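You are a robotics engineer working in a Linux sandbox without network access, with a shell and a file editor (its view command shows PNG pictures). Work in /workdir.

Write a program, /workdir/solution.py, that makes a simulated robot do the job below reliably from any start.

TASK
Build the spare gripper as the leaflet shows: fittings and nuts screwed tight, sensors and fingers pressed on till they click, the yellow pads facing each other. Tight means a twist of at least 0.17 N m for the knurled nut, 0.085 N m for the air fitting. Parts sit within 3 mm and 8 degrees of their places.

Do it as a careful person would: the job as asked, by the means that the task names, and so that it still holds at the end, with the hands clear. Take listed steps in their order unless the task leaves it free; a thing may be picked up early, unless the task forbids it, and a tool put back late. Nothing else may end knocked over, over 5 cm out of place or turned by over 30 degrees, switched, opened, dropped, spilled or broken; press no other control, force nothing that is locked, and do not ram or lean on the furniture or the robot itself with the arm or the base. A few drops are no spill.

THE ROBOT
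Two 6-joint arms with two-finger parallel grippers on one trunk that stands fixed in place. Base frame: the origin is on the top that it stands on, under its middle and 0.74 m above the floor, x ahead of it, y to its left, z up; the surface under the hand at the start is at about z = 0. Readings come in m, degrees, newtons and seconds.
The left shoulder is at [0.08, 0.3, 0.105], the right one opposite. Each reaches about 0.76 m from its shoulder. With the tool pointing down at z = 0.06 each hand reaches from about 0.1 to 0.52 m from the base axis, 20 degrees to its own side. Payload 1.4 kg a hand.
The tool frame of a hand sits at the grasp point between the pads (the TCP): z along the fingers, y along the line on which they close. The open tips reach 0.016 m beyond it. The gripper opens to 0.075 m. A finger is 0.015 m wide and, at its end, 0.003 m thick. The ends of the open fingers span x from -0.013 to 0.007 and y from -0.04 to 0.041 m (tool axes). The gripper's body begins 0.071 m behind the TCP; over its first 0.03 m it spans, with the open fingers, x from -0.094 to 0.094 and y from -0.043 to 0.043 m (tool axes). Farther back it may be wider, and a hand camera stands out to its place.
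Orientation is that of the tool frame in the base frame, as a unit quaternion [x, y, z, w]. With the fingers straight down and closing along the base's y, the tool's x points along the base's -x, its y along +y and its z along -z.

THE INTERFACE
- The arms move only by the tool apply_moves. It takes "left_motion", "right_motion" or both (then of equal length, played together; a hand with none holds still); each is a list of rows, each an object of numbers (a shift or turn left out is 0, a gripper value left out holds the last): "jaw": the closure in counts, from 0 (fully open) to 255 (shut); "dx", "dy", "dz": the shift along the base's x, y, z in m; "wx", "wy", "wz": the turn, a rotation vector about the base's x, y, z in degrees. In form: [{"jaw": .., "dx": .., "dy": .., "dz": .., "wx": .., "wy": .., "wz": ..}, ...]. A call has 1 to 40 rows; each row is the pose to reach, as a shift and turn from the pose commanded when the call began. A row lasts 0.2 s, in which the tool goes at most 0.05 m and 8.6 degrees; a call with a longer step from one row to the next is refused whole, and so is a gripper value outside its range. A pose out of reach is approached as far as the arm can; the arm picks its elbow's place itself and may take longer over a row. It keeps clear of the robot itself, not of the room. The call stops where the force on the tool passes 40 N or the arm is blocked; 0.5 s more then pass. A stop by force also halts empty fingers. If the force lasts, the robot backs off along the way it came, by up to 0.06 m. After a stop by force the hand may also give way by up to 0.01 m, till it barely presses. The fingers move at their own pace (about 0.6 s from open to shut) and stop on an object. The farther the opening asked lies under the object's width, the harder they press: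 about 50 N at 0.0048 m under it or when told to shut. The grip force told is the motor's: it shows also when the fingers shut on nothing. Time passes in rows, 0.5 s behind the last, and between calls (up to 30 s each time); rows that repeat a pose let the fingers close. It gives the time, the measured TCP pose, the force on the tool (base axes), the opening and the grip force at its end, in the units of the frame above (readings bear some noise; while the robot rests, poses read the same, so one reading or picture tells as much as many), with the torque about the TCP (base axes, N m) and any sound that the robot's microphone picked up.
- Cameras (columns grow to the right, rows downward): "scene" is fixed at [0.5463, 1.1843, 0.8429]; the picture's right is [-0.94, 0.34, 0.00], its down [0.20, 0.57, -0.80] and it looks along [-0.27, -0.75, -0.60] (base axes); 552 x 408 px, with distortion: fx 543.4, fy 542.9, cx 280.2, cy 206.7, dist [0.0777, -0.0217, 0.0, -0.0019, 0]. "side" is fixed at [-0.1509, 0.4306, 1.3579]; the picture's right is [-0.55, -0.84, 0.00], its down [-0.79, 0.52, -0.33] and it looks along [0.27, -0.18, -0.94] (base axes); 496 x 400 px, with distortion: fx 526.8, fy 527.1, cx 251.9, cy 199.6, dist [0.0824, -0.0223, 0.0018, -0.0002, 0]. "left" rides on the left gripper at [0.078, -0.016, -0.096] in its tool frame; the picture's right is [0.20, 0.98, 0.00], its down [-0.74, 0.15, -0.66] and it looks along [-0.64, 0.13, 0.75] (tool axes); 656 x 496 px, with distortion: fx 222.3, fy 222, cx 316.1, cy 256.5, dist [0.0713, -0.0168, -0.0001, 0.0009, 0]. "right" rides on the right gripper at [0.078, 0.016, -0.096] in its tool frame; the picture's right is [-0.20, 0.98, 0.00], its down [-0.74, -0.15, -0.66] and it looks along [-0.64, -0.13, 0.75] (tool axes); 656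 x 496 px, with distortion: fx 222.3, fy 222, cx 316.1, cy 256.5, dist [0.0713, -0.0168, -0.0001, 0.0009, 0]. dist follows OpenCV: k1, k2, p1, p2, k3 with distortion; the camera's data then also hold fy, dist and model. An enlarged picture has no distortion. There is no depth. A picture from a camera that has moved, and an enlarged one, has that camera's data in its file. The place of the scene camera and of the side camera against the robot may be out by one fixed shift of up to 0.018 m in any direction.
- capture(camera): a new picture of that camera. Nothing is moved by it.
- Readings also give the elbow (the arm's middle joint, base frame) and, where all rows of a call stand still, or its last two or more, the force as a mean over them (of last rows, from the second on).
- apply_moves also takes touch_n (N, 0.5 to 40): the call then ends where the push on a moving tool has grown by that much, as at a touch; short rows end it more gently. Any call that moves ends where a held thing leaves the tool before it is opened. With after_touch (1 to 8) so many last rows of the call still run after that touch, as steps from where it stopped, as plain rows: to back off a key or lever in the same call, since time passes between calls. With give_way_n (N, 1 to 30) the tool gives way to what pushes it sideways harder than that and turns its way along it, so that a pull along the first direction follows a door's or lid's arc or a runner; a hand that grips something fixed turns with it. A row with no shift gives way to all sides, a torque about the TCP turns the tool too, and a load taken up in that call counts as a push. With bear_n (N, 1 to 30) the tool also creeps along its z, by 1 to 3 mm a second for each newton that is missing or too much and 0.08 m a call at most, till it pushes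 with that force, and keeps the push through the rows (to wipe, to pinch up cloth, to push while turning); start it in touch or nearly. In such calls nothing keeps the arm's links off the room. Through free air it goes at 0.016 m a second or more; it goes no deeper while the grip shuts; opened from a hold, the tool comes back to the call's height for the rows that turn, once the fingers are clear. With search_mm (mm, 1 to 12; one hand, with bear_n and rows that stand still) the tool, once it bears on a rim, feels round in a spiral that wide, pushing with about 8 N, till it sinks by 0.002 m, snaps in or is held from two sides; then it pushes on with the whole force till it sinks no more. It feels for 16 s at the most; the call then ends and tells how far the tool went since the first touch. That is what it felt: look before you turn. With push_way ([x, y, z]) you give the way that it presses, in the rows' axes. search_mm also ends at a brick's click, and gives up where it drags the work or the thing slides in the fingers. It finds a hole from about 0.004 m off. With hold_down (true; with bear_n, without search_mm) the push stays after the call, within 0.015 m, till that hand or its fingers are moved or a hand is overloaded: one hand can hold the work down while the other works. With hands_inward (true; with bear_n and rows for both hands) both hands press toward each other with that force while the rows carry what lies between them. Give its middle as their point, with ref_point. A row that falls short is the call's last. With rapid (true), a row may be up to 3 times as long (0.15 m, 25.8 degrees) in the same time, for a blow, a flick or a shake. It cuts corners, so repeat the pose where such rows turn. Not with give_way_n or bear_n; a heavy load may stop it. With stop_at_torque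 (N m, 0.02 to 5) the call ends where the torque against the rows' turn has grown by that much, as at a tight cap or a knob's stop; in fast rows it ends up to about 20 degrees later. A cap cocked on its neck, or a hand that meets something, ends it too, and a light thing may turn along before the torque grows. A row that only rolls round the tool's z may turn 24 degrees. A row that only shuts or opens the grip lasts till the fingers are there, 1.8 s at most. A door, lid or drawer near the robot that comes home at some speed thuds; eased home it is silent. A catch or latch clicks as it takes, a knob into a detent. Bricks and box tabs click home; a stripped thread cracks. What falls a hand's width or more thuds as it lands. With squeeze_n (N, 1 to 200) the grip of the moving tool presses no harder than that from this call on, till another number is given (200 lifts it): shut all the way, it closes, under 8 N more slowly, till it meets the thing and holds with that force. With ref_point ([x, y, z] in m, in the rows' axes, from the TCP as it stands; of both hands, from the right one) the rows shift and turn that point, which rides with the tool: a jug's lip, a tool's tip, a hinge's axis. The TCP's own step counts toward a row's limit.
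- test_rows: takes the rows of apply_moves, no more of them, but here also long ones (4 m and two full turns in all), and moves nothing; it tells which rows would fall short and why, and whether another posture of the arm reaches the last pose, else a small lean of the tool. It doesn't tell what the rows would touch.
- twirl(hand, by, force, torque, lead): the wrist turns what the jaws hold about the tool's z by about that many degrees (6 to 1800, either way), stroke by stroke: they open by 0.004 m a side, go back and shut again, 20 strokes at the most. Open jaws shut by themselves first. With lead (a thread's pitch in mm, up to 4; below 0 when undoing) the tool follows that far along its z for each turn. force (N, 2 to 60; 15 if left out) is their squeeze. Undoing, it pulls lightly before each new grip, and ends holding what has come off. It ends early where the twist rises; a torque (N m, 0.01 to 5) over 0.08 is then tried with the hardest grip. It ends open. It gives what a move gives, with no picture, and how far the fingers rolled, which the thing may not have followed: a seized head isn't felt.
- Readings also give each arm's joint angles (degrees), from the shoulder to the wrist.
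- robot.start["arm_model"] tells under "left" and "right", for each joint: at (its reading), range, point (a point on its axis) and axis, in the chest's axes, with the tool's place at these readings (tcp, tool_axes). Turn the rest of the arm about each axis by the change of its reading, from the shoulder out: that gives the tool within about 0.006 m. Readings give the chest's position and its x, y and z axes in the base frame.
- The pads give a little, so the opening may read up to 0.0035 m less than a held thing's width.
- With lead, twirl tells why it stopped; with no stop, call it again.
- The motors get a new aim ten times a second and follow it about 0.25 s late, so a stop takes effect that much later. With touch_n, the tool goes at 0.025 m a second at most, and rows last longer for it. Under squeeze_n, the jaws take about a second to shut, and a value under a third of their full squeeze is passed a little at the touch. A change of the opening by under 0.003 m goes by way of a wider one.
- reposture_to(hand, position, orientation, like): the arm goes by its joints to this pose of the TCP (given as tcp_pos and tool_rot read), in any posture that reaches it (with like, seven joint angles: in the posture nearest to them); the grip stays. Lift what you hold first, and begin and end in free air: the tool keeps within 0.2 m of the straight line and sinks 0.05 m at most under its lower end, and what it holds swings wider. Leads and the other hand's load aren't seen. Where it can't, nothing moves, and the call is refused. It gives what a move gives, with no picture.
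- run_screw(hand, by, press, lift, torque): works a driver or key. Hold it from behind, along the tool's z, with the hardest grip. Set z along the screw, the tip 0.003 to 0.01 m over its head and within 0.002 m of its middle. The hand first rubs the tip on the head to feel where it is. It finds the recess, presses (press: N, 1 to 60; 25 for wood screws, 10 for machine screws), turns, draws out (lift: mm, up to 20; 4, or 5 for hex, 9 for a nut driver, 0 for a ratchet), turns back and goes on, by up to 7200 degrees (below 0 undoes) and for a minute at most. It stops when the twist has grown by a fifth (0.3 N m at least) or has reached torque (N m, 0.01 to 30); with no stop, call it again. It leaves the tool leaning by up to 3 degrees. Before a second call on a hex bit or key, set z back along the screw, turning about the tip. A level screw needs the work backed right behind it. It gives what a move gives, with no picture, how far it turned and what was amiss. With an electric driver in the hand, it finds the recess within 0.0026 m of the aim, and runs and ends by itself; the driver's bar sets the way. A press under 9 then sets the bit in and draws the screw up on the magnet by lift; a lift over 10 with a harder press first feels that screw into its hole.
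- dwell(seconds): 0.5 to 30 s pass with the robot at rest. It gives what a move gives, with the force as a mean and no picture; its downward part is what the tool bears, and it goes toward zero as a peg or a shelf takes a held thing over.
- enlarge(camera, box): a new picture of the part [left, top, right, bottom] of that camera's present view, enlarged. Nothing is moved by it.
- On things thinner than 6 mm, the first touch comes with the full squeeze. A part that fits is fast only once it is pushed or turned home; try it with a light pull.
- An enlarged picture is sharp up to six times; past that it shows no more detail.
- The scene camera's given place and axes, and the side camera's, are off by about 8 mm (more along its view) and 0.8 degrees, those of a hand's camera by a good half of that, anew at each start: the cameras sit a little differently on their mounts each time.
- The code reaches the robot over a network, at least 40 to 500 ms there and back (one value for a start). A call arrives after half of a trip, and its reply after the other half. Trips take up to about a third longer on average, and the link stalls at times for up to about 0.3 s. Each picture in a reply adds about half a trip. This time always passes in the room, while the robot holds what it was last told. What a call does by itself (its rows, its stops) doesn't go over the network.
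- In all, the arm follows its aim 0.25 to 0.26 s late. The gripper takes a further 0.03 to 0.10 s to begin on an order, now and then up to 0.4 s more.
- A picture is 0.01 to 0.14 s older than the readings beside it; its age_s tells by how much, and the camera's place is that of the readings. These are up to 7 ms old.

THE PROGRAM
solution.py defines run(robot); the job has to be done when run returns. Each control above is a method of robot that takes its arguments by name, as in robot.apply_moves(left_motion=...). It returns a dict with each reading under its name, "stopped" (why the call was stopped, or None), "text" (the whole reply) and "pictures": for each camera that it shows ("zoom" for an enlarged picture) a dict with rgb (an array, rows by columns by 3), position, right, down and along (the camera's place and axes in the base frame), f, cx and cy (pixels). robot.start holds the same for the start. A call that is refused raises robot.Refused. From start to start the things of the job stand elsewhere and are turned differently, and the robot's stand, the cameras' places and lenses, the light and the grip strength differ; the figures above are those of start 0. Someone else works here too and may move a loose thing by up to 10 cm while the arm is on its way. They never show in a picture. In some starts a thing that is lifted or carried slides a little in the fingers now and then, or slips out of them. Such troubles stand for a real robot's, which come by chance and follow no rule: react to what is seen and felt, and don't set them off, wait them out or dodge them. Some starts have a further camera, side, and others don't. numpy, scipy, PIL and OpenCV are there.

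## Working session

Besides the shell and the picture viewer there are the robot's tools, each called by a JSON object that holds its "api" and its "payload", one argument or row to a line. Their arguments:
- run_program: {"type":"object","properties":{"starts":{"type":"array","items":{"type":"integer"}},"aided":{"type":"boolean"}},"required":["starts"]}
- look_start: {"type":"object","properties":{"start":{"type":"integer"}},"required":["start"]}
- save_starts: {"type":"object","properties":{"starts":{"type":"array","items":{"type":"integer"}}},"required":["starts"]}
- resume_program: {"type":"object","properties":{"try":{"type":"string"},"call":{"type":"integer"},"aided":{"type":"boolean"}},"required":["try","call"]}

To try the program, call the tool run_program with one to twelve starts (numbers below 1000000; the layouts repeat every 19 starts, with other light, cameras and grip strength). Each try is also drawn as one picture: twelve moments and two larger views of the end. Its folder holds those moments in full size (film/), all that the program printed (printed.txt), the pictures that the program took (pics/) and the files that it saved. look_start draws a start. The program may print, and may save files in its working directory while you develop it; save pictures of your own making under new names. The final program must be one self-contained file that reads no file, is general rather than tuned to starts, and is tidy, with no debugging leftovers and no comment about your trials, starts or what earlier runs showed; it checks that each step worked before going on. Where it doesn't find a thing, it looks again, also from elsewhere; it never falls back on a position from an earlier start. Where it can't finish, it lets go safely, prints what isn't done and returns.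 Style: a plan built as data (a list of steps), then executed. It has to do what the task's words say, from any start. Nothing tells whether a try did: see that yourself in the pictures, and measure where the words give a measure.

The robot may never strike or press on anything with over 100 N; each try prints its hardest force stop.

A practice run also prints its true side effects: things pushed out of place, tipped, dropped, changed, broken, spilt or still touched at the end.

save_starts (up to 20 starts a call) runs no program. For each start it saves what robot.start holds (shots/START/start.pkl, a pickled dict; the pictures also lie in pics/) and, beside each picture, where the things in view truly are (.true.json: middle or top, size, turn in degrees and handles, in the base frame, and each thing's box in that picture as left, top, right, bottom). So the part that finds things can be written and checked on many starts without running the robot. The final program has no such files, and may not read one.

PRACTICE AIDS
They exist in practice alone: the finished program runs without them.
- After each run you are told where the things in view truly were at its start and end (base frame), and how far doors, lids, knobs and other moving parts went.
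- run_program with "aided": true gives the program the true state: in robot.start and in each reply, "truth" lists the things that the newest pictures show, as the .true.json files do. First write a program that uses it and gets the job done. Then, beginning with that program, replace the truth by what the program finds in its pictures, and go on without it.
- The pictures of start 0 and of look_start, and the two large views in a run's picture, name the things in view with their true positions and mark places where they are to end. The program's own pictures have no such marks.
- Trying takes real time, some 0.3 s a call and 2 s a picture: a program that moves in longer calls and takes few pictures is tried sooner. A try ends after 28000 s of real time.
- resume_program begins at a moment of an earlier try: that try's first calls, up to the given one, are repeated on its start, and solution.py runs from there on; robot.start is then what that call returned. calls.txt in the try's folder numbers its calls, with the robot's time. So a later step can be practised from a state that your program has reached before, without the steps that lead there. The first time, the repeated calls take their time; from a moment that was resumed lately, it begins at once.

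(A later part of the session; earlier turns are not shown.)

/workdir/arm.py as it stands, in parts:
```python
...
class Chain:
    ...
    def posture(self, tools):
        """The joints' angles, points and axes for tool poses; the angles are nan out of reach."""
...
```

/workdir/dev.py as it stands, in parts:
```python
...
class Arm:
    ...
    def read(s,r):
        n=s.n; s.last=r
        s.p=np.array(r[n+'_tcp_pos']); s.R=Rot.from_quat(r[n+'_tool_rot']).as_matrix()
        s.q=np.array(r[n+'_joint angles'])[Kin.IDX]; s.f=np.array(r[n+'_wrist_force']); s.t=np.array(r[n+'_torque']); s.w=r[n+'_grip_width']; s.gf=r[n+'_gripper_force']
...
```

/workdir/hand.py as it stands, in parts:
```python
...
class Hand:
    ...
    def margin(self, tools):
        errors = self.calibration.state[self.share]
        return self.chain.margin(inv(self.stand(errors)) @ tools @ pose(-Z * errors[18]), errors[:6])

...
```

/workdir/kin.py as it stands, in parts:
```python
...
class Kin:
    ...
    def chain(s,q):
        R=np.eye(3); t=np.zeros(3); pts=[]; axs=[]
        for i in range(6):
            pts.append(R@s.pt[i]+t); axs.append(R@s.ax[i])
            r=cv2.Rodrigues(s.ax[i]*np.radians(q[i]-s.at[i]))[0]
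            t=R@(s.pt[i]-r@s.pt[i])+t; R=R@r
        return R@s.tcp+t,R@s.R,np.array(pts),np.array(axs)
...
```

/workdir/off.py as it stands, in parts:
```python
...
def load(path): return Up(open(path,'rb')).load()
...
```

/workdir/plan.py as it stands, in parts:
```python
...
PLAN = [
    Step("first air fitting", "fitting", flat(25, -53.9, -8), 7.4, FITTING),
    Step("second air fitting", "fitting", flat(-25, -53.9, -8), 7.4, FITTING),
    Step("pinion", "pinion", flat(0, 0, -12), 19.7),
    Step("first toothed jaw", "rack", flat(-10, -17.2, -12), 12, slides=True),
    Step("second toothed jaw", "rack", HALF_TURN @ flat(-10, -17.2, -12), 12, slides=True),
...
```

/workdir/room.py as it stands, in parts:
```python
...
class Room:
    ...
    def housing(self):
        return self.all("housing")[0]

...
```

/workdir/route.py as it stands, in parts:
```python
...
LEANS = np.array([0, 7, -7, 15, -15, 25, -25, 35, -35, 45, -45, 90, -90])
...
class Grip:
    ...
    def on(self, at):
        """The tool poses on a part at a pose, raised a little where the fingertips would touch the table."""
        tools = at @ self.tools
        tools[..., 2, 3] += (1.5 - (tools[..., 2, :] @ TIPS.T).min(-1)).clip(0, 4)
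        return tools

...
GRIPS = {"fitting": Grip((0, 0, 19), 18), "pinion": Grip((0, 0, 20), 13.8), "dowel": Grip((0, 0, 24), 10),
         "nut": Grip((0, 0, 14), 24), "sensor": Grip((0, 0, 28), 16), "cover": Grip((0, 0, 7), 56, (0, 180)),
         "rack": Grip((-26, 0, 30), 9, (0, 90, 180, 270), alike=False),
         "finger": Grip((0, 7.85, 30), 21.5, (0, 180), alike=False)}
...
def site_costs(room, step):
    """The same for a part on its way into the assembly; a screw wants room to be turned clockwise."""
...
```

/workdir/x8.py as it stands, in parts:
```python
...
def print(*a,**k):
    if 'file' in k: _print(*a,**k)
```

```bash
cd /workdir && cat shapes.py; sed -n '1,262p' vis.py
```

```text
from vis import *

TOP = 38.0  # height of the housing's top face; the housing's frame lies in that face


def housing_shape():
    s = Shape(2.0).block(-85, 85, -33.9, 33.9, -27.4, -12, "b")
    s.loop([(-85, -33.9, 0), (85, -33.9, 0), (85, 33.9, 0), (-85, 33.9, 0)])
    s.block(-41.9, 41.9, -68.9, -33.9, -27.4, 0.2, "tsb")
    s.paint("slate").block(-39.9, 39.9, 33.9, 64, -27.4, 0.1, "tsb").paint("grey")
    for k in (1, -1):
        s.block(k * 58.2, k * 85, -33.9, 33.9, -12, 0).block(-58.2, 58.2, k * 25.2, k * 33.9, -12, 0)
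        s.block(k * 15, k * 58.2, -9.5, 9.5, -12, -0.4).block(k * 38.35, k * 58.2, -k * 9.5, -k * 25.2, -12, -0.4, "t")
        s.line((k * 58.2, -33.9, 0), (k * 58.2, 33.9, 0)).line((-58.2, k * 25.2, 0), (58.2, k * 25.2, 0))
        s.line((k * 15, -9.5, -0.4), (k * 15, 9.5, -0.4)).line((k * 15, k * 9.5, -0.4), (k * 58.2, k * 9.5, -0.4))
        s.line((k * 85, 33.9, 0), (k * 85, 33.9, -27.4)).line((k * 85, -33.9, 0), (k * 85, -33.9, -27.4))
        s.ring(5.3, 0, k * 71.15, -k * 18).ring(6.55, 0.2, k * 25, -53.9).ring(6.4, 0.1, k * 25, 52.2)
        s.barrel(2.7, 0, 21.35, k * 71.2, k * 14.1, "st")
    return s.barrel(2.95, -12, 7)


def cover_shape():
    s = Shape(2.0).paint("orange").block(-85, 85, -27.9, 27.9, 0, 8, "tsb").ring(7.8, 8)
    for k in (1, -1):
        s.ring(5.7, 8, k * 71.2, -k * 18).ring(3.6, 8, k * 71.2, k * 14.1)
        s.loop([(k * x, k * y, 8) for x, y in ((18.1, 10.7), (54.2, 10.7), (54.2, 24), (18.1, 24))])
    return s


def fitting_shape():
    s = Shape(0.7).paint("blue").barrel(7.97, 32.3, 36, edges="st").ring(3.96, 36).paint("chrome")
    s.barrel(6.3, 1.3, 8, edges="sb").barrel(8.27, 24.2, 32.3, edges="st")
    corners = [(10.4 * np.cos(a), 10.4 * np.sin(a)) for a in np.arange(6) * np.pi / 3]
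    for z in (8, 24.2):
        s.loop([(x, y, z) for x, y in corners])
    for x, y in corners:
        s.line((x, y, 8), (x, y, 24.2))
    return s.solid([(x, y, z) for x, y in corners for z in (8, 24.2)])


def pinion_shape():
    return Shape(0.7).paint("brass").barrel(6.9, 12, 26, edges="st").ring(3.3, 26).barrel(10.1, 0, 12, edges="sb")


def rack_shape():
    s = Shape(1.0).paint("steel").block(-38, 38, -7.2, 7.2, 0, 11.5, "tsb").block(-32.8, -19.2, -5.3, 5.3, 11.5, 21.5, "st")
    return s.block(-30.5, -21.5, -4.5, 4.5, 21.5, 35, "st").block(-29, -23, -3, 3, 35, 36, "t")


def dowel_shape():
    return Shape(0.6).paint("steel").barrel(5, 1.2, 26.7, edges="stb").ring(3.7, 28).barrel(3.7, 0, 28, edges="")


def nut_shape():
    return Shape(0.7).paint("brass").barrel(12.1, 6.3, 17.8, edges="stb").ring(3.4, 18).barrel(7.5, 0, 6.3, edges="sb")


def sensor_shape():
    s = Shape(0.7).paint("yellow").barrel(7.95, 17.6, 38, edges="sb").ring(6.5, 40.3).paint("chrome")
    return s.barrel(5.95, 0.5, 17.6, edges="sb").barrel(4.6, 38, 47, edges="st").ring(3.6, 47)


def finger_shape():
    s = Shape(1.2).paint("yellow").block(7.8, 10.4, -1.95, 17.6, 40, 67, "tsb")
    s.paint("black").block(-10.15, 7.8, -18.5, 18.5, 0, 20.8, "tsb")
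    root = [(-10.15, -2.9, 20.8), (7.8, -2.9, 20.8), (7.8, 18.6, 20.8), (-10.15, 18.6, 20.8)]
    tip = [(-2.7, -2.9, 68), (7.8, -2.9, 68), (7.8, 18.6, 68), (-2.7, 18.6, 68)]
    for a, b in zip(root, tip):
        s.line(a, b)
    waist = list(0.6 * np.array(root) + 0.4 * np.array(tip))
    return s.loop(tip).solid(root + waist).solid(waist + tip)


def holder_shape():
    s = Shape(2.0).block(-66, 66, -42, 42, 0, 26, "tsb")
    for x in (-48, 0, 48):
        s.ring(6.5, 26, x, -24).ring(6.5, 26, x, 24)
    return s


def rest_shape():
    return Shape().block(-65, -55, -34, 34, 0, 12).block(55, 65, -34, 34, 0, 12)


def mast_shape():
    return Shape().barrel(49, 0, 31).barrel(40, 31, 88).barrel(19, 88, 900)


@lru_cache
def claw_shape(width):
    """The robot's own two fingers at an opening, in the tool's frame."""
    s = Shape(1.0)
    for k in (1, -1):
        def at(*corners):
            return [(x, k * (width / 2 + y), z) for x, y, z in corners]
        s.line(*at((6.5, 3.0, 11.1), (6.5, 7.4, -13.5))).line(*at((6.5, 7.4, -13.5), (6.5, 20.5, -45)))
        s.line(*at((6.5, -0.3, 11.1), (6.5, 2.7, -45))).line(*at((-6.1, -0.3, 12.75), (-43.2, 1.5, -30)))
        s.line(*at((6.7, -0.3, 12.8), (6.7, 3.0, 12.8)))
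        s.solid(at((6.5, -0.3, 12.8), (6.5, 3, 12.8), (4, -0.3, 15), (-4, -0.3, 15), (-4, 3, 15),
                   (6.5, 7.4, -13.5), (6.5, 1, -13.5), (-29, 0.8, -13.5), (-29, 7.4, -13.5)))
        s.solid(at((6.5, 7.4, -13.5), (6.5, 1, -13.5), (-29, 0.8, -13.5), (-29, 7.4, -13.5),
                   (6.5, 3, -52), (6.5, 23.5, -52), (-62, 2.5, -52), (-62, 23.5, -52)))
    return s.block(-94, 7, -50, 50, -100, -64)
from geo import *


class View:
    """A picture with its camera: pose (camera to world), pinhole and distortion."""

    def __init__(self, picture):
        self.rgb = picture.get("rgb")
        axes = np.array([picture["right"], picture["down"], picture["along"]], float).T
        self.pose = pose(np.array(picture["position"]) * 1000, squared(axes))
        self.focal = np.array([picture["f"], picture.get("fy", picture["f"])])
        self.centre = np.array([picture["cx"], picture["cy"]])
        self.dist = np.array(picture.get("dist", np.zeros(5)), float)
        self._tones = {}

    def project(self, points):
        local = (np.asarray(points, float) - self.pose[:3, 3]) @ self.pose[:3, :3]
        xy = local[..., :2] / np.maximum(local[..., 2:], 1.0)
        r2 = np.minimum((xy ** 2).sum(-1, keepdims=True), 3.5)
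        return xy * (1 + self.dist[0] * r2 + self.dist[1] * r2 ** 2) * self.focal + self.centre

    def ray(self, pixels):
        seen = xy = (np.asarray(pixels, float) - self.centre) / self.focal
        for _ in range(6):
            r2 = np.minimum((xy ** 2).sum(-1, keepdims=True), 3.5)
            xy = seen / (1 + self.dist[0] * r2 + self.dist[1] * r2 ** 2)
        return np.concatenate([xy, np.ones_like(xy[..., :1])], -1) @ self.pose[:3, :3].T

    def hit(self, pixels, height=0.0):
        ray = self.ray(pixels)
        return self.pose[:3, 3] + ray * (height - self.pose[2, 3]) / np.minimum(ray[..., 2:], -1e-3)

    def inside(self, pixels, margin=3):
        rows, columns = self.rgb.shape[:2]
        return ((pixels >= margin) & (pixels < (columns - margin, rows - margin))).all(-1)

    def scale(self, point):
        """Pixels per mm at a point."""
        return self.focal[0] / ((point - self.pose[:3, 3]) @ self.pose[:3, 2])

    @cached_property
    def paints(self):
        return Paints(self, self.hand.table)

    def tones(self, blur=1.0):
        """Log colours in thousandths, so that contrast doesn't depend on the light."""
        if blur not in self._tones:
            smooth = cv2.GaussianBlur(self.rgb.astype(np.float32), (0, 0), blur)
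            self._tones[blur] = (1000 * np.log(smooth + 0.3 * np.median(self.rgb[::4, ::4]) + 5)).astype(np.int16)
        return self._tones[blur]


def sample(image, pixels, border=cv2.BORDER_REPLICATE):
    pixels = np.asarray(pixels, np.float32)
    return cv2.remap(image, pixels[..., 0], pixels[..., 1], cv2.INTER_LINEAR, borderMode=border)


class Shape:
    """A part as the camera sees it: edges, round walls and convex solids that hide what is behind."""

    def __init__(self, step=1.5):
        self.step = step
        self.points, self.tangents = np.zeros((0, 3)), np.zeros((0, 3))
        self.walls, self.solids, self.coat = [], [], "grey"

    def paint(self, coat):
        """Sets the paint of the solids that follow."""
        self.coat = coat
        return self

    def edge(self, points, tangents):
        self.points = np.r_[self.points, points]
        self.tangents = np.r_[self.tangents, np.broadcast_to(tangents, np.shape(points))]
        return self

    def line(self, a, b):
        a, b = np.array(a, float), np.array(b, float)
        count = max(2, int(np.linalg.norm(b - a) / self.step + 0.37))
        return self.edge(a + np.outer((np.arange(count) + 0.5) / count, b - a), unit(b - a))

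    def loop(self, corners):
        for a, b in zip(corners, np.roll(corners, 1, 0)):
            self.line(a, b)
        return self

    def ring(self, radius, z, x=0.0, y=0.0):
        phi = np.linspace(0, 2 * np.pi, max(32, int(2 * np.pi * radius / self.step + 0.37)), endpoint=False)
        c, s = np.cos(phi), np.sin(phi)
        return self.edge(np.c_[x + radius * c, y + radius * s, z + 0 * c], np.c_[-s, c, 0 * c])

    def solid(self, corners):
        hull = ConvexHull(corners)
        self.solids.append((np.array(corners, float), np.unique(hull.equations.round(6), axis=0), self.coat))
        return self

    def block(self, x0, x1, y0, y1, z0, z1, edges=""):
        """A box; edges tells which of its top, bottom and side edges show."""
        plan = [(x0, y0), (x1, y0), (x1, y1), (x0, y1)]
        top, bottom = ([(x, y, z) for x, y in plan] for z in (z1, z0))
        if "t" in edges:
            self.loop(top)
        if "b" in edges:
            self.loop(bottom)
        if "s" in edges:
            for a, b in zip(top, bottom):
                self.line(a, b)
        return self.solid(top + bottom)

    def barrel(self, radius, z0, z1, x=0.0, y=0.0, edges="s"):
        """An upright cylinder; edges as for a block."""
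        if "t" in edges:
            self.ring(radius, z1, x, y)
        if "b" in edges:
            self.ring(radius, z0, x, y)
        if "s" in edges:
            count = max(2, int((z1 - z0) / self.step + 0.37))
            self.walls += [(x, y, z0 + (z1 - z0) * (i + 0.5) / count, radius) for i in range(count)]
        phi = np.linspace(0, 2 * np.pi, 16, endpoint=False)
        return self.solid([(x + radius * np.cos(p), y + radius * np.sin(p), z) for p in phi for z in (z0, z1)])

    def outline(self, eye):
        """All edge points and tangents, with those of the round walls as seen from eye."""
        if not self.walls:
            return self.points, self.tangents
        walls = np.array(self.walls)
        away = eye[:2] - walls[:, :2]
        bearing = np.arctan2(away[:, 1], away[:, 0])
        spread = np.arccos(np.clip(walls[:, 3] / np.linalg.norm(away, axis=1), 0, 1))
        rims = [walls[:, :3] + walls[:, 3:] * np.c_[np.cos(phi), np.sin(phi), 0 * phi]
                for phi in (bearing - spread, bearing + spread)]
        return np.vstack([self.points] + rims), np.r_[self.tangents, np.tile(Z, (2 * len(walls), 1))]

    def join(self, other, at, edges=True, walls=True):
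        """Adds another shape at a pose."""
        if edges:
            self.edge(carry(at, other.points), other.tangents @ at[:3, :3].T)
        if walls:
            self.walls += [(*carry(at, wall[:3]), wall[3]) for wall in other.walls]
        self.solids += [(carry(at, corners), planes @ inv(at), coat) for corners, planes, coat in other.solids]
        return self

    def corners(self):
        return np.vstack([corners for corners, _, _ in self.solids])

    def distance(self, points, coats=None):
        """About how far each point is from the solids (of some paints); negative inside."""
        return np.min([(points @ planes[:, :3].T + planes[:, 3]).max(1)
                       for _, planes, paint in self.solids if not coats or paint in coats], 0)

    def hides(self, eye, points, grow=-0.25):
        """Which of the points lie behind or in a solid, each grown by so much."""
        hidden = np.zeros(len(points), bool)
        for _, planes, _ in self.solids:
            room = -(planes[:, :3] @ eye + planes[:, 3] - grow)
            rate = (points - eye) @ planes[:, :3].T
            reach = room / np.where(np.abs(rate) < 1e-9, 1e-9, rate)
            enter = np.where(rate < 0, reach, 0).max(1)
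            leave = np.where(rate >= 0, reach, 1).min(1)
            hidden |= enter < np.minimum(leave, 1)
        return hidden


class Edges:
    """The edges of a shape at a pose in one view, with the contrast found across each."""

    def __init__(self, view, shape, at, reach, screens=(), blur=1.0):
        eye = view.pose[:3, 3]
        local_eye = carry(inv(at), eye)
        points, tangents = shape.outline(local_eye)
        world = carry(at, points)
        pixels = view.project(world)
        along = view.project(carry(at, points + 0.1 * tangents)) - pixels
        length = np.linalg.norm(along, axis=1)
        keep = view.inside(pixels) & (length > 0.02 * view.scale(at[:3, 3]))
        keep[keep] = ~shape.hides(local_eye, points[keep])
        for other, where, grow in screens:
            back = inv(where)
            keep[keep] = ~other.hides(carry(back, eye), carry(back, world[keep]), grow)
        self.view, self.keep, self.points, self.pixels = view, keep, points[keep], pixels[keep]
        along = along[keep] / length[keep, None]
        self.normals = along[:, ::-1] * (1, -1)
        self.offsets = np.arange(-reach, reach + 0.01, 0.5 * blur)
        self.contrast = np.zeros((len(along), len(self.offsets)))
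        if len(along):
            steps = np.arange(-2, len(self.offsets) + 2) * 0.5 * blur - reach
            across = self.pixels[:, None] + steps[:, None] * self.normals[:, None]
            tones = sum(sample(view.tones(blur), across + k * blur * along[:, None]) for k in (-1.5, 0, 1.5)) / np.float32(3000)
            rise = np.sqrt(((tones[:, 3:] - tones[:, :-3]) ** 2).mean(-1))
            rise = (rise[:, 1:] + rise[:, :-1]) / 2
            self.peaks(rise)

    def peaks(self, rise):
        """Keeps the local maxima of the contrast, placed to a fraction of a step."""
        left, mid, right = rise[:, :-2], rise[:, 1:-1], rise[:, 2:]
        top = (mid > left) & (mid >= right)
        shift = 0.5 * (right - left) / np.maximum(2 * mid - left - right, 1e-6)
        self.spots = self.offsets[1:-1] + np.where(top, shift, 0) * (self.offsets[1] - self.offsets[0])
        self.contrast = np.where(top, mid ** 2 / (mid ** 2 + 0.05 ** 2), 0)

    def offset(self, at):
        return ((self.view.project(carry(at, self.points)) - self.pixels) * self.normals).sum(1)

    def pull(self, now, width):
        """Where the picture's edges draw each point, and how firmly."""
        weight = self.contrast * np.exp(-0.5 * ((self.spots - now[:, None]) / width) ** 2)
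        total = weight.sum(1)
        return (weight * self.spots).sum(1) / (total + 1e-9), total / (total + 0.3)

    def support(self, at, width=1.2):
        """For each point, how well a clear edge lies on it (0 to 1)."""
        return (self.contrast * np.exp(-0.5 * ((self.spots - self.offset(at)[:, None]) / width) ** 2)).max(1)


def fit(view, shape, start, spread, reach=4.0, screens=(), prior=None):
    """The pose near start whose edges match the picture, with its share of matched edges and its certainty.

    spread holds the expected error of the prior pose (mm and degrees, world axes); reach is the search width in mm.
    """
    prior = start if prior is None else prior
    stiffness = np.diag(1 / np.asarray(spread, float) ** 2)
    at, width = start, max(reach * view.scale(start[:3, 3]) / 2, 1.5)
    while True:
        edges = Edges(view, shape, at, 3 * width + 2, screens, blur=2.0 if width > 8 else 1.0)
        if len(edges.points) < 10:
            return at, 0.0, stiffness
        base = edges.offset(at)
        slopes = np.array([edges.offset(nudge(at, 0.01 * e)) - base for e in np.eye(6)]).T / 0.01
        step, start_gap = np.zeros(6), gap(at, prior)
        for narrow in np.geomspace(1, 0.5, 6):
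            now = slopes @ step
            goal, weight = edges.pull(now, max(width * narrow, 1.0))
            weight = weight / (max(width * narrow, 1.0) ** 2 + 1)
            certainty = slopes.T @ (slopes * weight[:, None]) + stiffness
            step += np.linalg.solve(certainty, slopes.T @ (weight * (goal - now)) - stiffness @ (start_gap + step))
        at = nudge(at, step)
        if width <= 1.5:
            return at, float(edges.support(at).mean()), certainty
        width = max(width / 2, 1.5)


def likely_places(view, shape, at, span, screens, most=2):
    """The level shifts of a pose, by up to span mm, under which the shape's edges line up best with the picture's."""
    edges, middle = Edges(view, shape, at, 2, screens), carry(at, shape.corners().mean(0))
    if len(edges.points) < 10:
        return [at]
    count = int(np.clip(span * view.scale(middle) / 1.5, 2, 12))
    step = span * view.scale(middle) / count
    corner = (edges.pixels.min(0) - (count + 2) * step).clip(0).astype(int)
    right, bottom = (edges.pixels.max(0) + (count + 2) * step).astype(int)
    dx, dy = (cv2.Sobel(view.tones()[corner[1]:bottom, corner[0]:right], cv2.CV_32F, k, 1 - k, scale=0.001)
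              for k in (1, 0))
    xx, xy, yy = (cv2.GaussianBlur(cv2.transform(p, np.ones((1, 3))), (0, 0), 0.5 * step) for p in (dx * dx, dx * dy, dy * dy))
    grain = cv2.merge([xx - yy, 2 * xy]) / (xx + yy + 0.03)[..., None]
    shifts = np.mgrid[-count:count + 1, -count:count + 1].reshape(2, -1).T * step
    pixels, (u, v) = edges.pixels[::len(edges.pixels) // 300 + 1], edges.normals[::len(edges.pixels) // 300 + 1].T
    scores = (sample(grain, pixels - corner + shifts[:, None], cv2.BORDER_CONSTANT) * np.c_[u * u - v * v, 2 * u * v]).sum((1, 2))
    places = []
    for _ in range(most):
        best = shifts[scores.argmax()]
        places.append(pose(view.hit(view.project(middle) + best, middle[2]) - middle) @ at)
        scores[np.linalg.norm(shifts - best, axis=1) < 2.5 * step] = -np.inf
    return places
```

```bash
cd /workdir && for f in $(grep -l 'has left the fingers' runs/0[23]*/log.txt); do grep -B4 'TROUBLE.*has left the fingers' $f | grep -v '^--' | awk -v f=$f '/INJECT/{inj=1} {a[NR]=$0} /TROUBLE/{ if(!inj){print "== " f; for(i=NR-4;i<=NR;i++) print substr(a[i],1,150)}; inj=0}'; done | head -70
```

```text
== runs/027_start102/log.txt
[491 705s] gripped p [354.34 510.1   39.68] lag [-0.3 -0.4 -0.8] f [-1.  -1.9 -0.7] tq [ 0.04 -0.03 -0.02] w 8.3 g 59 
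[494 707s] held 0.46 news [-1.75 -0.64  0.65  1.7  -0.99  0.78] surprise 8.2 taken [-1.58 -0.43  0.42  1.04 -0.69  0.59]
[494 707s] travel left 7 2.0 [269.37 153.87 100.87]
[495 710s] STOP left stopped in row 7 (left hand): the held thing left the tool; the commanded pose is now the measured one
[495 710s] TROUBLE the rack has left the fingers in ['mount', 'fetch', 'approach', 'travel', 'swing', 'play']
== runs/027_start110/log.txt
[521 760s] gripped p [ 282.33 -399.76   25.41] lag [-0.4  0.6  0.2] f [0.  0.  0.2] tq [-0.01  0.03 -0.02] w 22.8 g 57 
[524 763s] held 0.73 news [-2.21 -0.7   2.01  0.58 -1.63 -0.  ] surprise 4.1 taken [-0.69 -0.24  0.02  0.05 -1.03 -0.02]
[524 763s] travel right 1 6.5 [189.62 -60.05  51.37]
[526 767s] held 0.7 news [-2.54 -0.8   2.39  0.64 -1.54 -0.  ] surprise 4.6 taken [-0.78 -0.27  0.04  0.04 -0.93 -0.02]
[528 771s] TROUBLE the nut has left the fingers in ['mount', 'fetch', 'set_down', 'shift', 'play']
== runs/030_start149/log.txt
[261 383s] gripped p [203.16 378.2   39.52] lag [-0.5  0.1  0.2] f [ 0.3  0.3 -0.3] tq [-0.03  0.01  0.  ] w 7.9 g 55 
[264 385s] held 0.57 news [ 0.15 -0.1  -1.57  0.32  0.08 -0.36] surprise 2.8 taken [-0.37 -0.09 -0.54  0.28  0.16 -0.33]
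[264 385s] travel left 7 2.0 [315.35 106.96  99.58]
[265 388s] STOP left stopped in row 7 (left hand): the held thing left the tool; the commanded pose is now the measured one
[265 388s] TROUBLE the rack has left the fingers in ['mount', 'fetch', 'approach', 'travel', 'swing', 'play']
== runs/031_start153/log.txt
[287 420s] eased [0. 0. 0. 0. 0. 0.]
[290 423s] see rack [ 0.09  1.23  1.05 -0.1  -0.18  0.16] 0.48 0.62
[290 423s] at grasp [-0.37  0.91 -0.63 -0.25  0.23  0.19] true [-2.6 -1.9] yaw -108.0 tilt 0
[291 424s] gripped p [310.65 235.81  40.24] lag [ 0.4  0.  -0.1] f [-0.1  0.1  0.8] tq [ 0.03 -0.02  0.04] w 7.9 g 52 
[293 426s] TROUBLE the rack has left the fingers in ['mount', 'fetch', 'pick', 'line', 'shift', 'play']
== runs/032_start198/log.txt
[75 165s] gripped p [  69.11 -124.57   27.8 ] lag [-0.6  0.1 -0.4] f [ 0.9 -0.1  0. ] tq [-0.02 -0.03 -0.01] w 16.9 g 59 
[78 167s] held 0.67 news [-2.5   0.28  0.43  0.41  0.81 -0.19] surprise 2.5 taken [-2.15  0.16 -0.11  0.4   0.68 -0.09]
[78 167s] travel left 1 5.0 [213.56 -45.42  87.36]
[79 170s] STOP left stopped in row 8 (left hand): the held thing left the tool; the commanded pose is now the measured one
[79 170s] TROUBLE the fitting has left the fingers in ['mount', 'fetch', 'approach', 'travel', 'swing', 'swing', 'play']
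```

```bash
cd /workdir && sed -n '/found pinion 1/,$p' runs/032_start197/log.txt | cut -c1-230 | head -60; grep -B8 '\[141 .*TROUBLE' runs/032_start197/log.txt | cut -c1-200
```

```text
[221 399s] found pinion 1 [217.55 220.67  10.1 ] -171 0.64 true [2.5 1.3] yaw 87.0 tilt 101
[221 399s] travel left 42 -0.0 [203.65 218.48  62.17]
[223 411s] see pinion [-2.56 -1.58 -1.64  0.13 -0.86 -0.06] 0.54 0.49
[223 411s] route left 61.0 lean 45 [145. 225.   0.]
[223 411s] eased [ 0.  0.  0.  0.  0. -0.]
[226 416s] STOP left left hand out of reach, approached as far as the arm can: row 1 (row 1: the arm would meet the robot's body; short by 0.008 m and 0.0 degrees)
[227 416s] see pinion [-0.59  1.51 -0.98  0.38 -2.26  0.75] 0.47 0.44
[228 417s] STOP left left hand out of reach, approached as far as the arm can: row 1 (row 1: the arm would meet the robot's body; short by 0.011 m and 0.0 degrees)
[229 418s] STOP left left hand out of reach, approached as far as the arm can: row 1 (row 1: the arm would meet the robot's body; short by 0.01 m and 0.0 degrees)
[230 418s] STOP left left hand out of reach, approached as far as the arm can: row 1 (row 1: the arm would meet the robot's body; short by 0.011 m and 0.0 degrees)
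[230 418s] stuck [ -2.55   0.9  -28.21   0.06   0.01   0.81] 2 [-0.1  0.6  0. ]
[230 418s] TROUBLE the left hand doesn't get to its place in ['mount', 'fetch', 'pick', 'settle']
[232 421s] travel left 1 2.0 [199.15 216.7   62.17]
[234 424s] see pinion [ 2.53 -0.2  -1.51  0.22 -1.36 -0.46] 0.54 0.5
[234 424s] route left 81.3 lean 45 [145. 225.   0.]
[234 424s] eased [ 0. -0. -0. -0.  0. -0.]
[236 428s] STOP left left hand out of reach, approached as far as the arm can: row 1 (row 1: the arm would meet the robot's body; short by 0.008 m and 0.0 degrees)
[237 428s] see pinion [ 2.65  0.85 -1.96  0.03 -0.16  0.03] 0.49 0.44
[238 429s] STOP left left hand out of reach, approached as far as the arm can: row 1 (row 1: the arm would meet the robot's body; short by 0.01 m and 0.0 degrees)
[239 430s] STOP left left hand out of reach, approached as far as the arm can: row 1 (row 1: the arm would meet the robot's body; short by 0.011 m and 0.0 degrees)
[240 430s] STOP left left hand out of reach, approached as far as the arm can: row 1 (row 1: the arm would meet the robot's body; short by 0.011 m and 0.0 degrees)
[240 430s] stuck [  0.71   0.65 -26.31  -0.01  -0.1    0.  ] 2 [0.2 0.5 1.4]
[240 430s] TROUBLE the left hand doesn't get to its place in ['mount', 'fetch', 'pick', 'settle']
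[242 433s] travel left 1 2.0 [198.63 215.31  62.17]
[244 436s] see pinion [ 3.68  0.7   4.13  0.2  -1.14  0.8 ] 0.49 0.48
[244 436s] route left 105.9 lean 45 [145. 225.   0.]
[244 436s] eased [ 0.  0.  3. -0. -0. -0.]
[246 440s] STOP left left hand out of reach, approached as far as the arm can: row 1 (row 1: the arm would meet the robot's body; short by 0.005 m and 0.0 degrees)
[247 440s] see pinion [-5.09 -1.24 -2.56  0.16 -1.02 -1.2 ] 0.48 0.43
[248 442s] STOP left left hand out of reach, approached as far as the arm can: row 1 (row 1: the arm would meet the robot's body; short by 0.012 m and 1.0 degrees)
[249 442s] STOP left left hand out of reach, approached as far as the arm can: row 1 (row 1: the arm would meet the robot's body; short by 0.011 m and 1.0 degrees)
[250 443s] STOP left left hand out of reach, approached as far as the arm can: row 1 (row 1: the arm would meet the robot's body; short by 0.011 m and 1.0 degrees)
[250 443s] stuck [ -9.02  -3.01 -25.31   0.05   0.14  -1.33] 2 [0.2 0.4 0.7]
[250 443s] TROUBLE the left hand doesn't get to its place in ['mount', 'fetch', 'pick', 'settle']
[252 445s] travel left 1 2.0 [199.09 215.65  62.17]
[254 449s] see pinion [ 2.42  0.28 -0.17  0.15 -0.91  0.41] 0.53 0.48
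[254 449s] travel left 3 1.4 [225. 320. 165.]
[255 454s] travel right 2 2.0 [208.31 214.17  64.76]
[257 461s] see pinion [ 5.2   3.98 -2.28 -0.01  0.06  2.19] 0.47 0.51
[257 461s] travel right 2 2.0 [ 225. -320.  165.]
[258 470s] travel left 1 2.0 [212.38 221.88  64.76]
[260 472s] see pinion [ 0.52  0.59  0.68  0.05 -0.29 -1.81] 0.48 0.54
[260 472s] route left 120.2 lean 90 [120.81 -54.19  10.1 ]
[260 472s] eased [ 0.  0. -3. -0. -0. -0.]
[263 475s] see pinion [-1.04  0.62  1.4  -0.06  0.35 -0.21] 0.54 0.46
[263 475s] at grasp [ 0.33  0.56 -1.22 -0.02  0.05 -0.13] true [-0.3 -0.4] yaw 87.0 tilt 101
[264 477s] missed p [215.28 224.05  20.61] lag [-0.5  0.4  0.3] f [-0.9 -0.1  2.2] tq [0.03 0.04 0.  ] w 18.6 g 59 
[265 478s] TROUBLE the pinion isn't where it was in ['mount', 'fetch', 'pick', '__init__']
[267 480s] travel left 1 2.0 [225. 320. 165.]
[134 258s] stroke 10 119 [-1.5  -2.88  3.11] [5.5 7.4 0.3] 0.04 False  TRUE [0.5 0.2 4. ] yaw -30 tilt 0 H [0.314, 0.177] 10.0
[136 259s] housing [ 4.98 -2.28 -0.68  0.04 -0.13 -5.9 ] 0.63
[137 262s] STOP right right hand out of reach, approached as far as the arm can: row 1 (row 1: joint 4 at its end (1 is at the shoulder); short by 0.006 m and 7.0 degrees)
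[138 262s] housing [ 0.7  -0.32  0.04 -0.02 -0.02  0.03] 0.63
[139 263s] STOP right right hand out of reach, approached as far as the arm can: row 1 (row 1: joint 4 at its end (1 is at the shoulder); short by 0.006 m and 2.0 degrees)
[140 264s] STOP right right hand out of reach, approached as far as the arm can: row 1 (row 1: joint 4 at its end (1 is at the shoulder); short by 0.009 m and 1.0 degrees)
[141 265s] STOP right right hand out of reach, approached as far as the arm can: row 1 (row 1: joint 4 at its end (1 is at the shoulder); short by 0.009 m and 1.0 degrees)
[141 265s] stuck [ 7.64  3.58  6.83 -1.56  0.26  0.02] 0 [-0.6 -1.2 -0.7]
[141 265s] TROUBLE the right hand doesn't get to its place in ['mount', 'screw', 'turn_back', 'settle']
```

```bash
cd /workdir && sed -n '/found fitting 1/,/CHECK fitting/p' runs/032_start197/log.txt | grep 'route\|stroke\|set down\|TROUBLE\|try' | cut -c1-170 | head -40; echo; grep -h 'would meet' runs/0[23]*/log.txt | sed 's/.*(row [0-9]*: //; s/;.*//' | sort | uniq -c; grep -c "meet the robot" runs/0[23]*/log.txt | grep -v ':0'; echo; for f in runs/03[01]*/log.txt; do grep -h 'route\|=====' $f | awk -v f=$f '/=====/{n=$4" "$5" "$6} /route/ && /None/ && (n ~ /fitting|nut/) && ($5>8 || $7>0) {print f, n, $4,$5,$7}'; done
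```

```text
[76 200s] route right 18.8 lean 15 None
[106 230s] try 0 settled [-0.4   0.66 -1.36] landed [0.32 0.46 3.47] end [ 0.32  0.46  3.47 -0.28  0.04 -0.02] f [-0.7  0.6  1.6] 
[107 234s] stroke 95 94 [ 8.97 11.83 11.03] [-6.2 -9.1 -0.4] -0.03 False  TRUE [-0.1  0.1  4. ] yaw -7 tilt 0 H [0.306, 0.176] 12.0
[116 243s] stroke 10 102 [4.4  1.14 3.27] [-4.7 -7.5  0.5] -0.05 False  TRUE [ 0.6 -0.7  4. ] yaw -16 tilt 0 H [0.308, 0.181] 16.0
[125 251s] stroke 10 110 [-0.75 -2.84  3.32] [-3.1 -2.6  0.4] 0.02 False  TRUE [ 0.3 -0.9  4. ] yaw -24 tilt 0 H [0.309, 0.179] 15.0
[134 258s] stroke 10 119 [-1.5  -2.88  3.11] [5.5 7.4 0.3] 0.04 False  TRUE [0.5 0.2 4. ] yaw -30 tilt 0 H [0.314, 0.177] 10.0
[141 265s] TROUBLE the right hand doesn't get to its place in ['mount', 'screw', 'turn_back', 'settle']
[155 287s] stroke 155 274 [0.69 0.93 2.93] [ 0.6 -0.6 -0.2] 0.04 False  TRUE [-0.7 -0.   3. ] yaw 178 tilt 0 H [0.315, 0.176] 9.0
[162 300s] stroke 180 454 [1.21 2.21 2.  ] [-2.6  2.  -0.5] 0.06 False  TRUE [-0.7 -0.   2. ] yaw -1 tilt 0 H [0.315, 0.176] 9.0
[170 313s] stroke 180 633 [-0.51  0.22  1.28] [ 0.2 -0.7  0. ] 0.04 False  TRUE [-0.7 -0.   2. ] yaw -180 tilt 0 H [0.315, 0.176] 9.0
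[178 326s] stroke 180 813 [0.53 0.92 1.45] [ 1.1  0.2 -0.4] 0.0 False  TRUE [-0.7 -0.   1. ] yaw 1 tilt 0 H [0.315, 0.176] 9.0
[184 338s] stroke 180 993 [0.17 0.36 0.06] [ 1.7 -1.5 -0.9] 0.01 False  TRUE [-0.7 -0.   0. ] yaw -178 tilt 0 H [0.315, 0.176] 9.0
[190 348s] stroke 144 1084 [-1.06  1.43 -0.23] [-0.3  0.7 -0.1] -0.08 True  TRUE [-0.7 -0.   0. ] yaw 92 tilt 0 H [0.315, 0.176] 9.0

     18 the arm would meet the other arm
     51 the arm would meet the robot's body
runs/027_start105/log.txt:7
runs/027_start106/log.txt:1
runs/027_start110/log.txt:18
runs/030_start148/log.txt:6
runs/032_start197/log.txt:12
runs/032_start198/log.txt:7

runs/030_start134/log.txt second knurled nut left 41.3 0
runs/030_start146/log.txt first knurled nut right 8.3 0
runs/030_start146/log.txt second knurled nut right 10.2 0
runs/030_start148/log.txt first air fitting left 8.9 0
runs/030_start148/log.txt first air fitting left 14.9 0
runs/031_start153/log.txt first air fitting right 9.4 15
runs/031_start153/log.txt second air fitting right 15.3 25
runs/031_start153/log.txt second knurled nut right 15.8 25
runs/031_start154/log.txt second knurled nut right 11.3 25
runs/031_start156/log.txt second knurled nut right 23.1 15
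runs/031_start159/log.txt second air fitting right 6.2 7
runs/031_start161/log.txt first air fitting right 5.1 7
runs/031_start161/log.txt second air fitting right 15.0 25
runs/031_start161/log.txt first knurled nut left 1.0 7
runs/031_start162/log.txt second air fitting left 3.9 7
runs/031_start162/log.txt second knurled nut left 11.8 25
runs/031_start165/log.txt second air fitting left 6.8 7
runs/031_start165/log.txt first knurled nut right 1.8 7
runs/031_start165/log.txt second knurled nut right 2.5 7
runs/031_start167/log.txt first air fitting left 5.0 7
runs/031_start167/log.txt first knurled nut right 11.0 15
runs/031_start168/log.txt second knurled nut left 11.3 25
```

```bash
cd /workdir && cat > t79.py <<'E'
import re,glob,sys,numpy as np
rows=[]
for f in sorted(sum((glob.glob(f'runs/{r}_*/log.txt') for r in sys.argv[1:]),[])):
    for sec in open(f).read().split('=====')[1:]:
        S=re.findall(r'stroke (\d+) (\d+) \[([^\]]*)\] \[([^\]]*)\] (\S+) (\w+).*?H \[([^\]]*)\] (\S+)',sec)
        if not S: continue
        r=re.findall(r'route (\w+) (\S+) lean (\d+) None',sec)[-1]
        off=np.array([[float(x) for x in s[2].split()] for s in S]); F=np.array([[float(x) for x in s[3].split()] for s in S])
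        H=np.array([[float(x)*1000 for x in s[6].split(',')]+[float(s[7])] for s in S])
        rows.append((int(r[2]),float(r[1]),f[5:17],sec.split()[2][:3],len(S),np.linalg.norm(off[:,:2],axis=1).max().round(1),np.linalg.norm(F[:,:2],axis=1).max().round(1),np.ptp(H,axis=0).round().tolist(),sum(s[5]=='True' for s in S),S[-1][1]))
rows.sort()
for r in rows:
    if r[0] or r[1]>4: print(*r)
U=[r for r in rows if not r[0] and r[1]<=4]; print('upright',len(U),np.percentile([r[5] for r in U],[50,90,100]),np.percentile([r[6] for r in U],[50,90,100]),np.max([r[7] for r in U],0))
E
python3 t79.py 030 031
```

```text
0 5.0 031_start164 fit 7 1.4 2.6 [0.0, 1.0, 1.0] 1 1074
0 7.9 030_start146 fit 7 1.5 2.7 [0.0, 0.0, 1.0] 1 1073
0 8.3 030_start146 nut 36 2.7 11.7 [2.0, 2.0, 3.0] 1 2183
0 10.2 030_start146 nut 42 2.6 7.7 [2.0, 2.0, 2.0] 1 2191
0 14.9 030_start148 fit 36 8.6 12.2 [4.0, 3.0, 3.0] 1 1100
0 41.3 030_start134 nut 67 7.1 17.9 [18.0, 5.0, 358.0] 0 1104
7 1.0 031_start161 nut 13 3.7 8.3 [0.0, 1.0, 0.0] 1 2180
7 1.8 031_start165 nut 13 2.5 7.9 [1.0, 1.0, 1.0] 1 2171
7 2.5 031_start165 nut 13 2.8 8.9 [2.0, 0.0, 2.0] 1 2169
7 3.9 031_start162 fit 7 1.9 2.7 [1.0, 0.0, 1.0] 1 1075
7 5.0 031_start167 fit 7 2.4 6.4 [1.0, 1.0, 0.0] 1 1073
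7 5.1 031_start161 fit 7 4.2 6.9 [0.0, 0.0, 0.0] 1 1074
7 6.2 031_start159 fit 7 1.5 9.0 [2.0, 1.0, 1.0] 1 1073
7 6.8 031_start165 fit 7 2.1 3.0 [0.0, 0.0, 0.0] 1 1073
15 9.4 031_start153 fit 9 2.3 11.6 [1.0, 1.0, 359.0] 1 1077
15 11.0 031_start167 nut 18 3.2 9.9 [1.0, 0.0, 1.0] 1 2189
15 23.1 031_start156 nut 31 2.7 4.1 [1.0, 0.0, 0.0] 1 2187
25 11.3 031_start154 nut 13 5.0 6.6 [0.0, 0.0, 0.0] 1 2181
25 11.3 031_start168 nut 13 3.2 5.1 [0.0, 0.0, 0.0] 1 2184
25 11.8 031_start162 nut 13 4.1 4.5 [1.0, 0.0, 0.0] 1 2181
25 15.0 031_start161 fit 9 3.9 12.0 [1.0, 1.0, 3.0] 1 1078
25 15.3 031_start153 fit 9 2.3 10.5 [0.0, 0.0, 1.0] 1 1062
25 15.8 031_start153 nut 21 3.5 8.4 [1.0, 0.0, 0.0] 1 2186
upright 69 [2.3  3.24 4.  ] [3.9 6.1 7.2] [  2.   2. 360.]
```

```bash
cd /workdir && cat > t80.py <<'E'
from off import *
n,B=load('runs/032_start197/ck_0.pk'); room=B.room; step=PLAN[0]; h=room.hands[1]
print(h.chain.limits, h.chain.upper,h.chain.fore,h.chain.drop,h.chain.wrist)
at=room.housing.at@step.site; T=GRIPS['fitting'].on(at); c=site_costs(room,step)
print(c.min((1,2)),c[1].min(1))
for l in (3,4):
    print(LEANS[l]); print(c[1,l].round()); print(h.margin(T[l]).round()); print(h.chain.posture(T[l])[0][:,2].round())
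E
OMP_NUM_THREADS=1 python3 t80.py; grep -h 'at its end' runs/0[23]*/log.txt | sed 's/.*(row [0-9]*: //; s/(1 is.*//' | sort | uniq -c
```

```text
[[-125.    125.  ]
 [ -87.99  118.01]
 [ -11.79  161.21]
 [-254.17  -78.17]
 [ -87.95   88.05]
 [-118.01  117.99]] 263.9914581951469 252.26450404287954 73.92235240728068 [ -43.76    0.   -166.1 ]
[ 4.76 13.45] [  inf   inf 55.86 14.69 56.44 13.45 58.62   inf   inf   inf   inf   inf   inf]
15
[58. 54. 22. 20. 18. 16. 15. inf inf inf inf inf inf inf inf inf inf inf inf inf inf inf inf inf]
[ 10.  14.  17.  19.  18.  16.  12.   7.  -3. -99. -99. -99. -99. -99. -99. -99. -99. -99. -99. -99. -99. -99. -99.   3.]
[17. 22. 25. 26. 25. 23. 20. 13. nan nan nan nan nan nan nan nan nan nan nan nan nan nan nan  7.]
-15
[inf inf inf inf inf inf inf inf inf inf 59. 58. inf inf inf inf inf inf inf 71. 56. inf inf inf]
[-99. -99. -99. -99. -99. -99. -99. -99. -99. -99.   5.  13.  -4. -21. -38. -56. -51. -33. -16.   1.  12. -99. -99. -99.]
[nan nan nan nan nan nan nan nan nan nan 22. 43. 56. 65. 70. 72. 71. 67. 60. 49. 33. nan nan nan]
     36 joint 4 at its end 
     10 joint 6 at its end 
```

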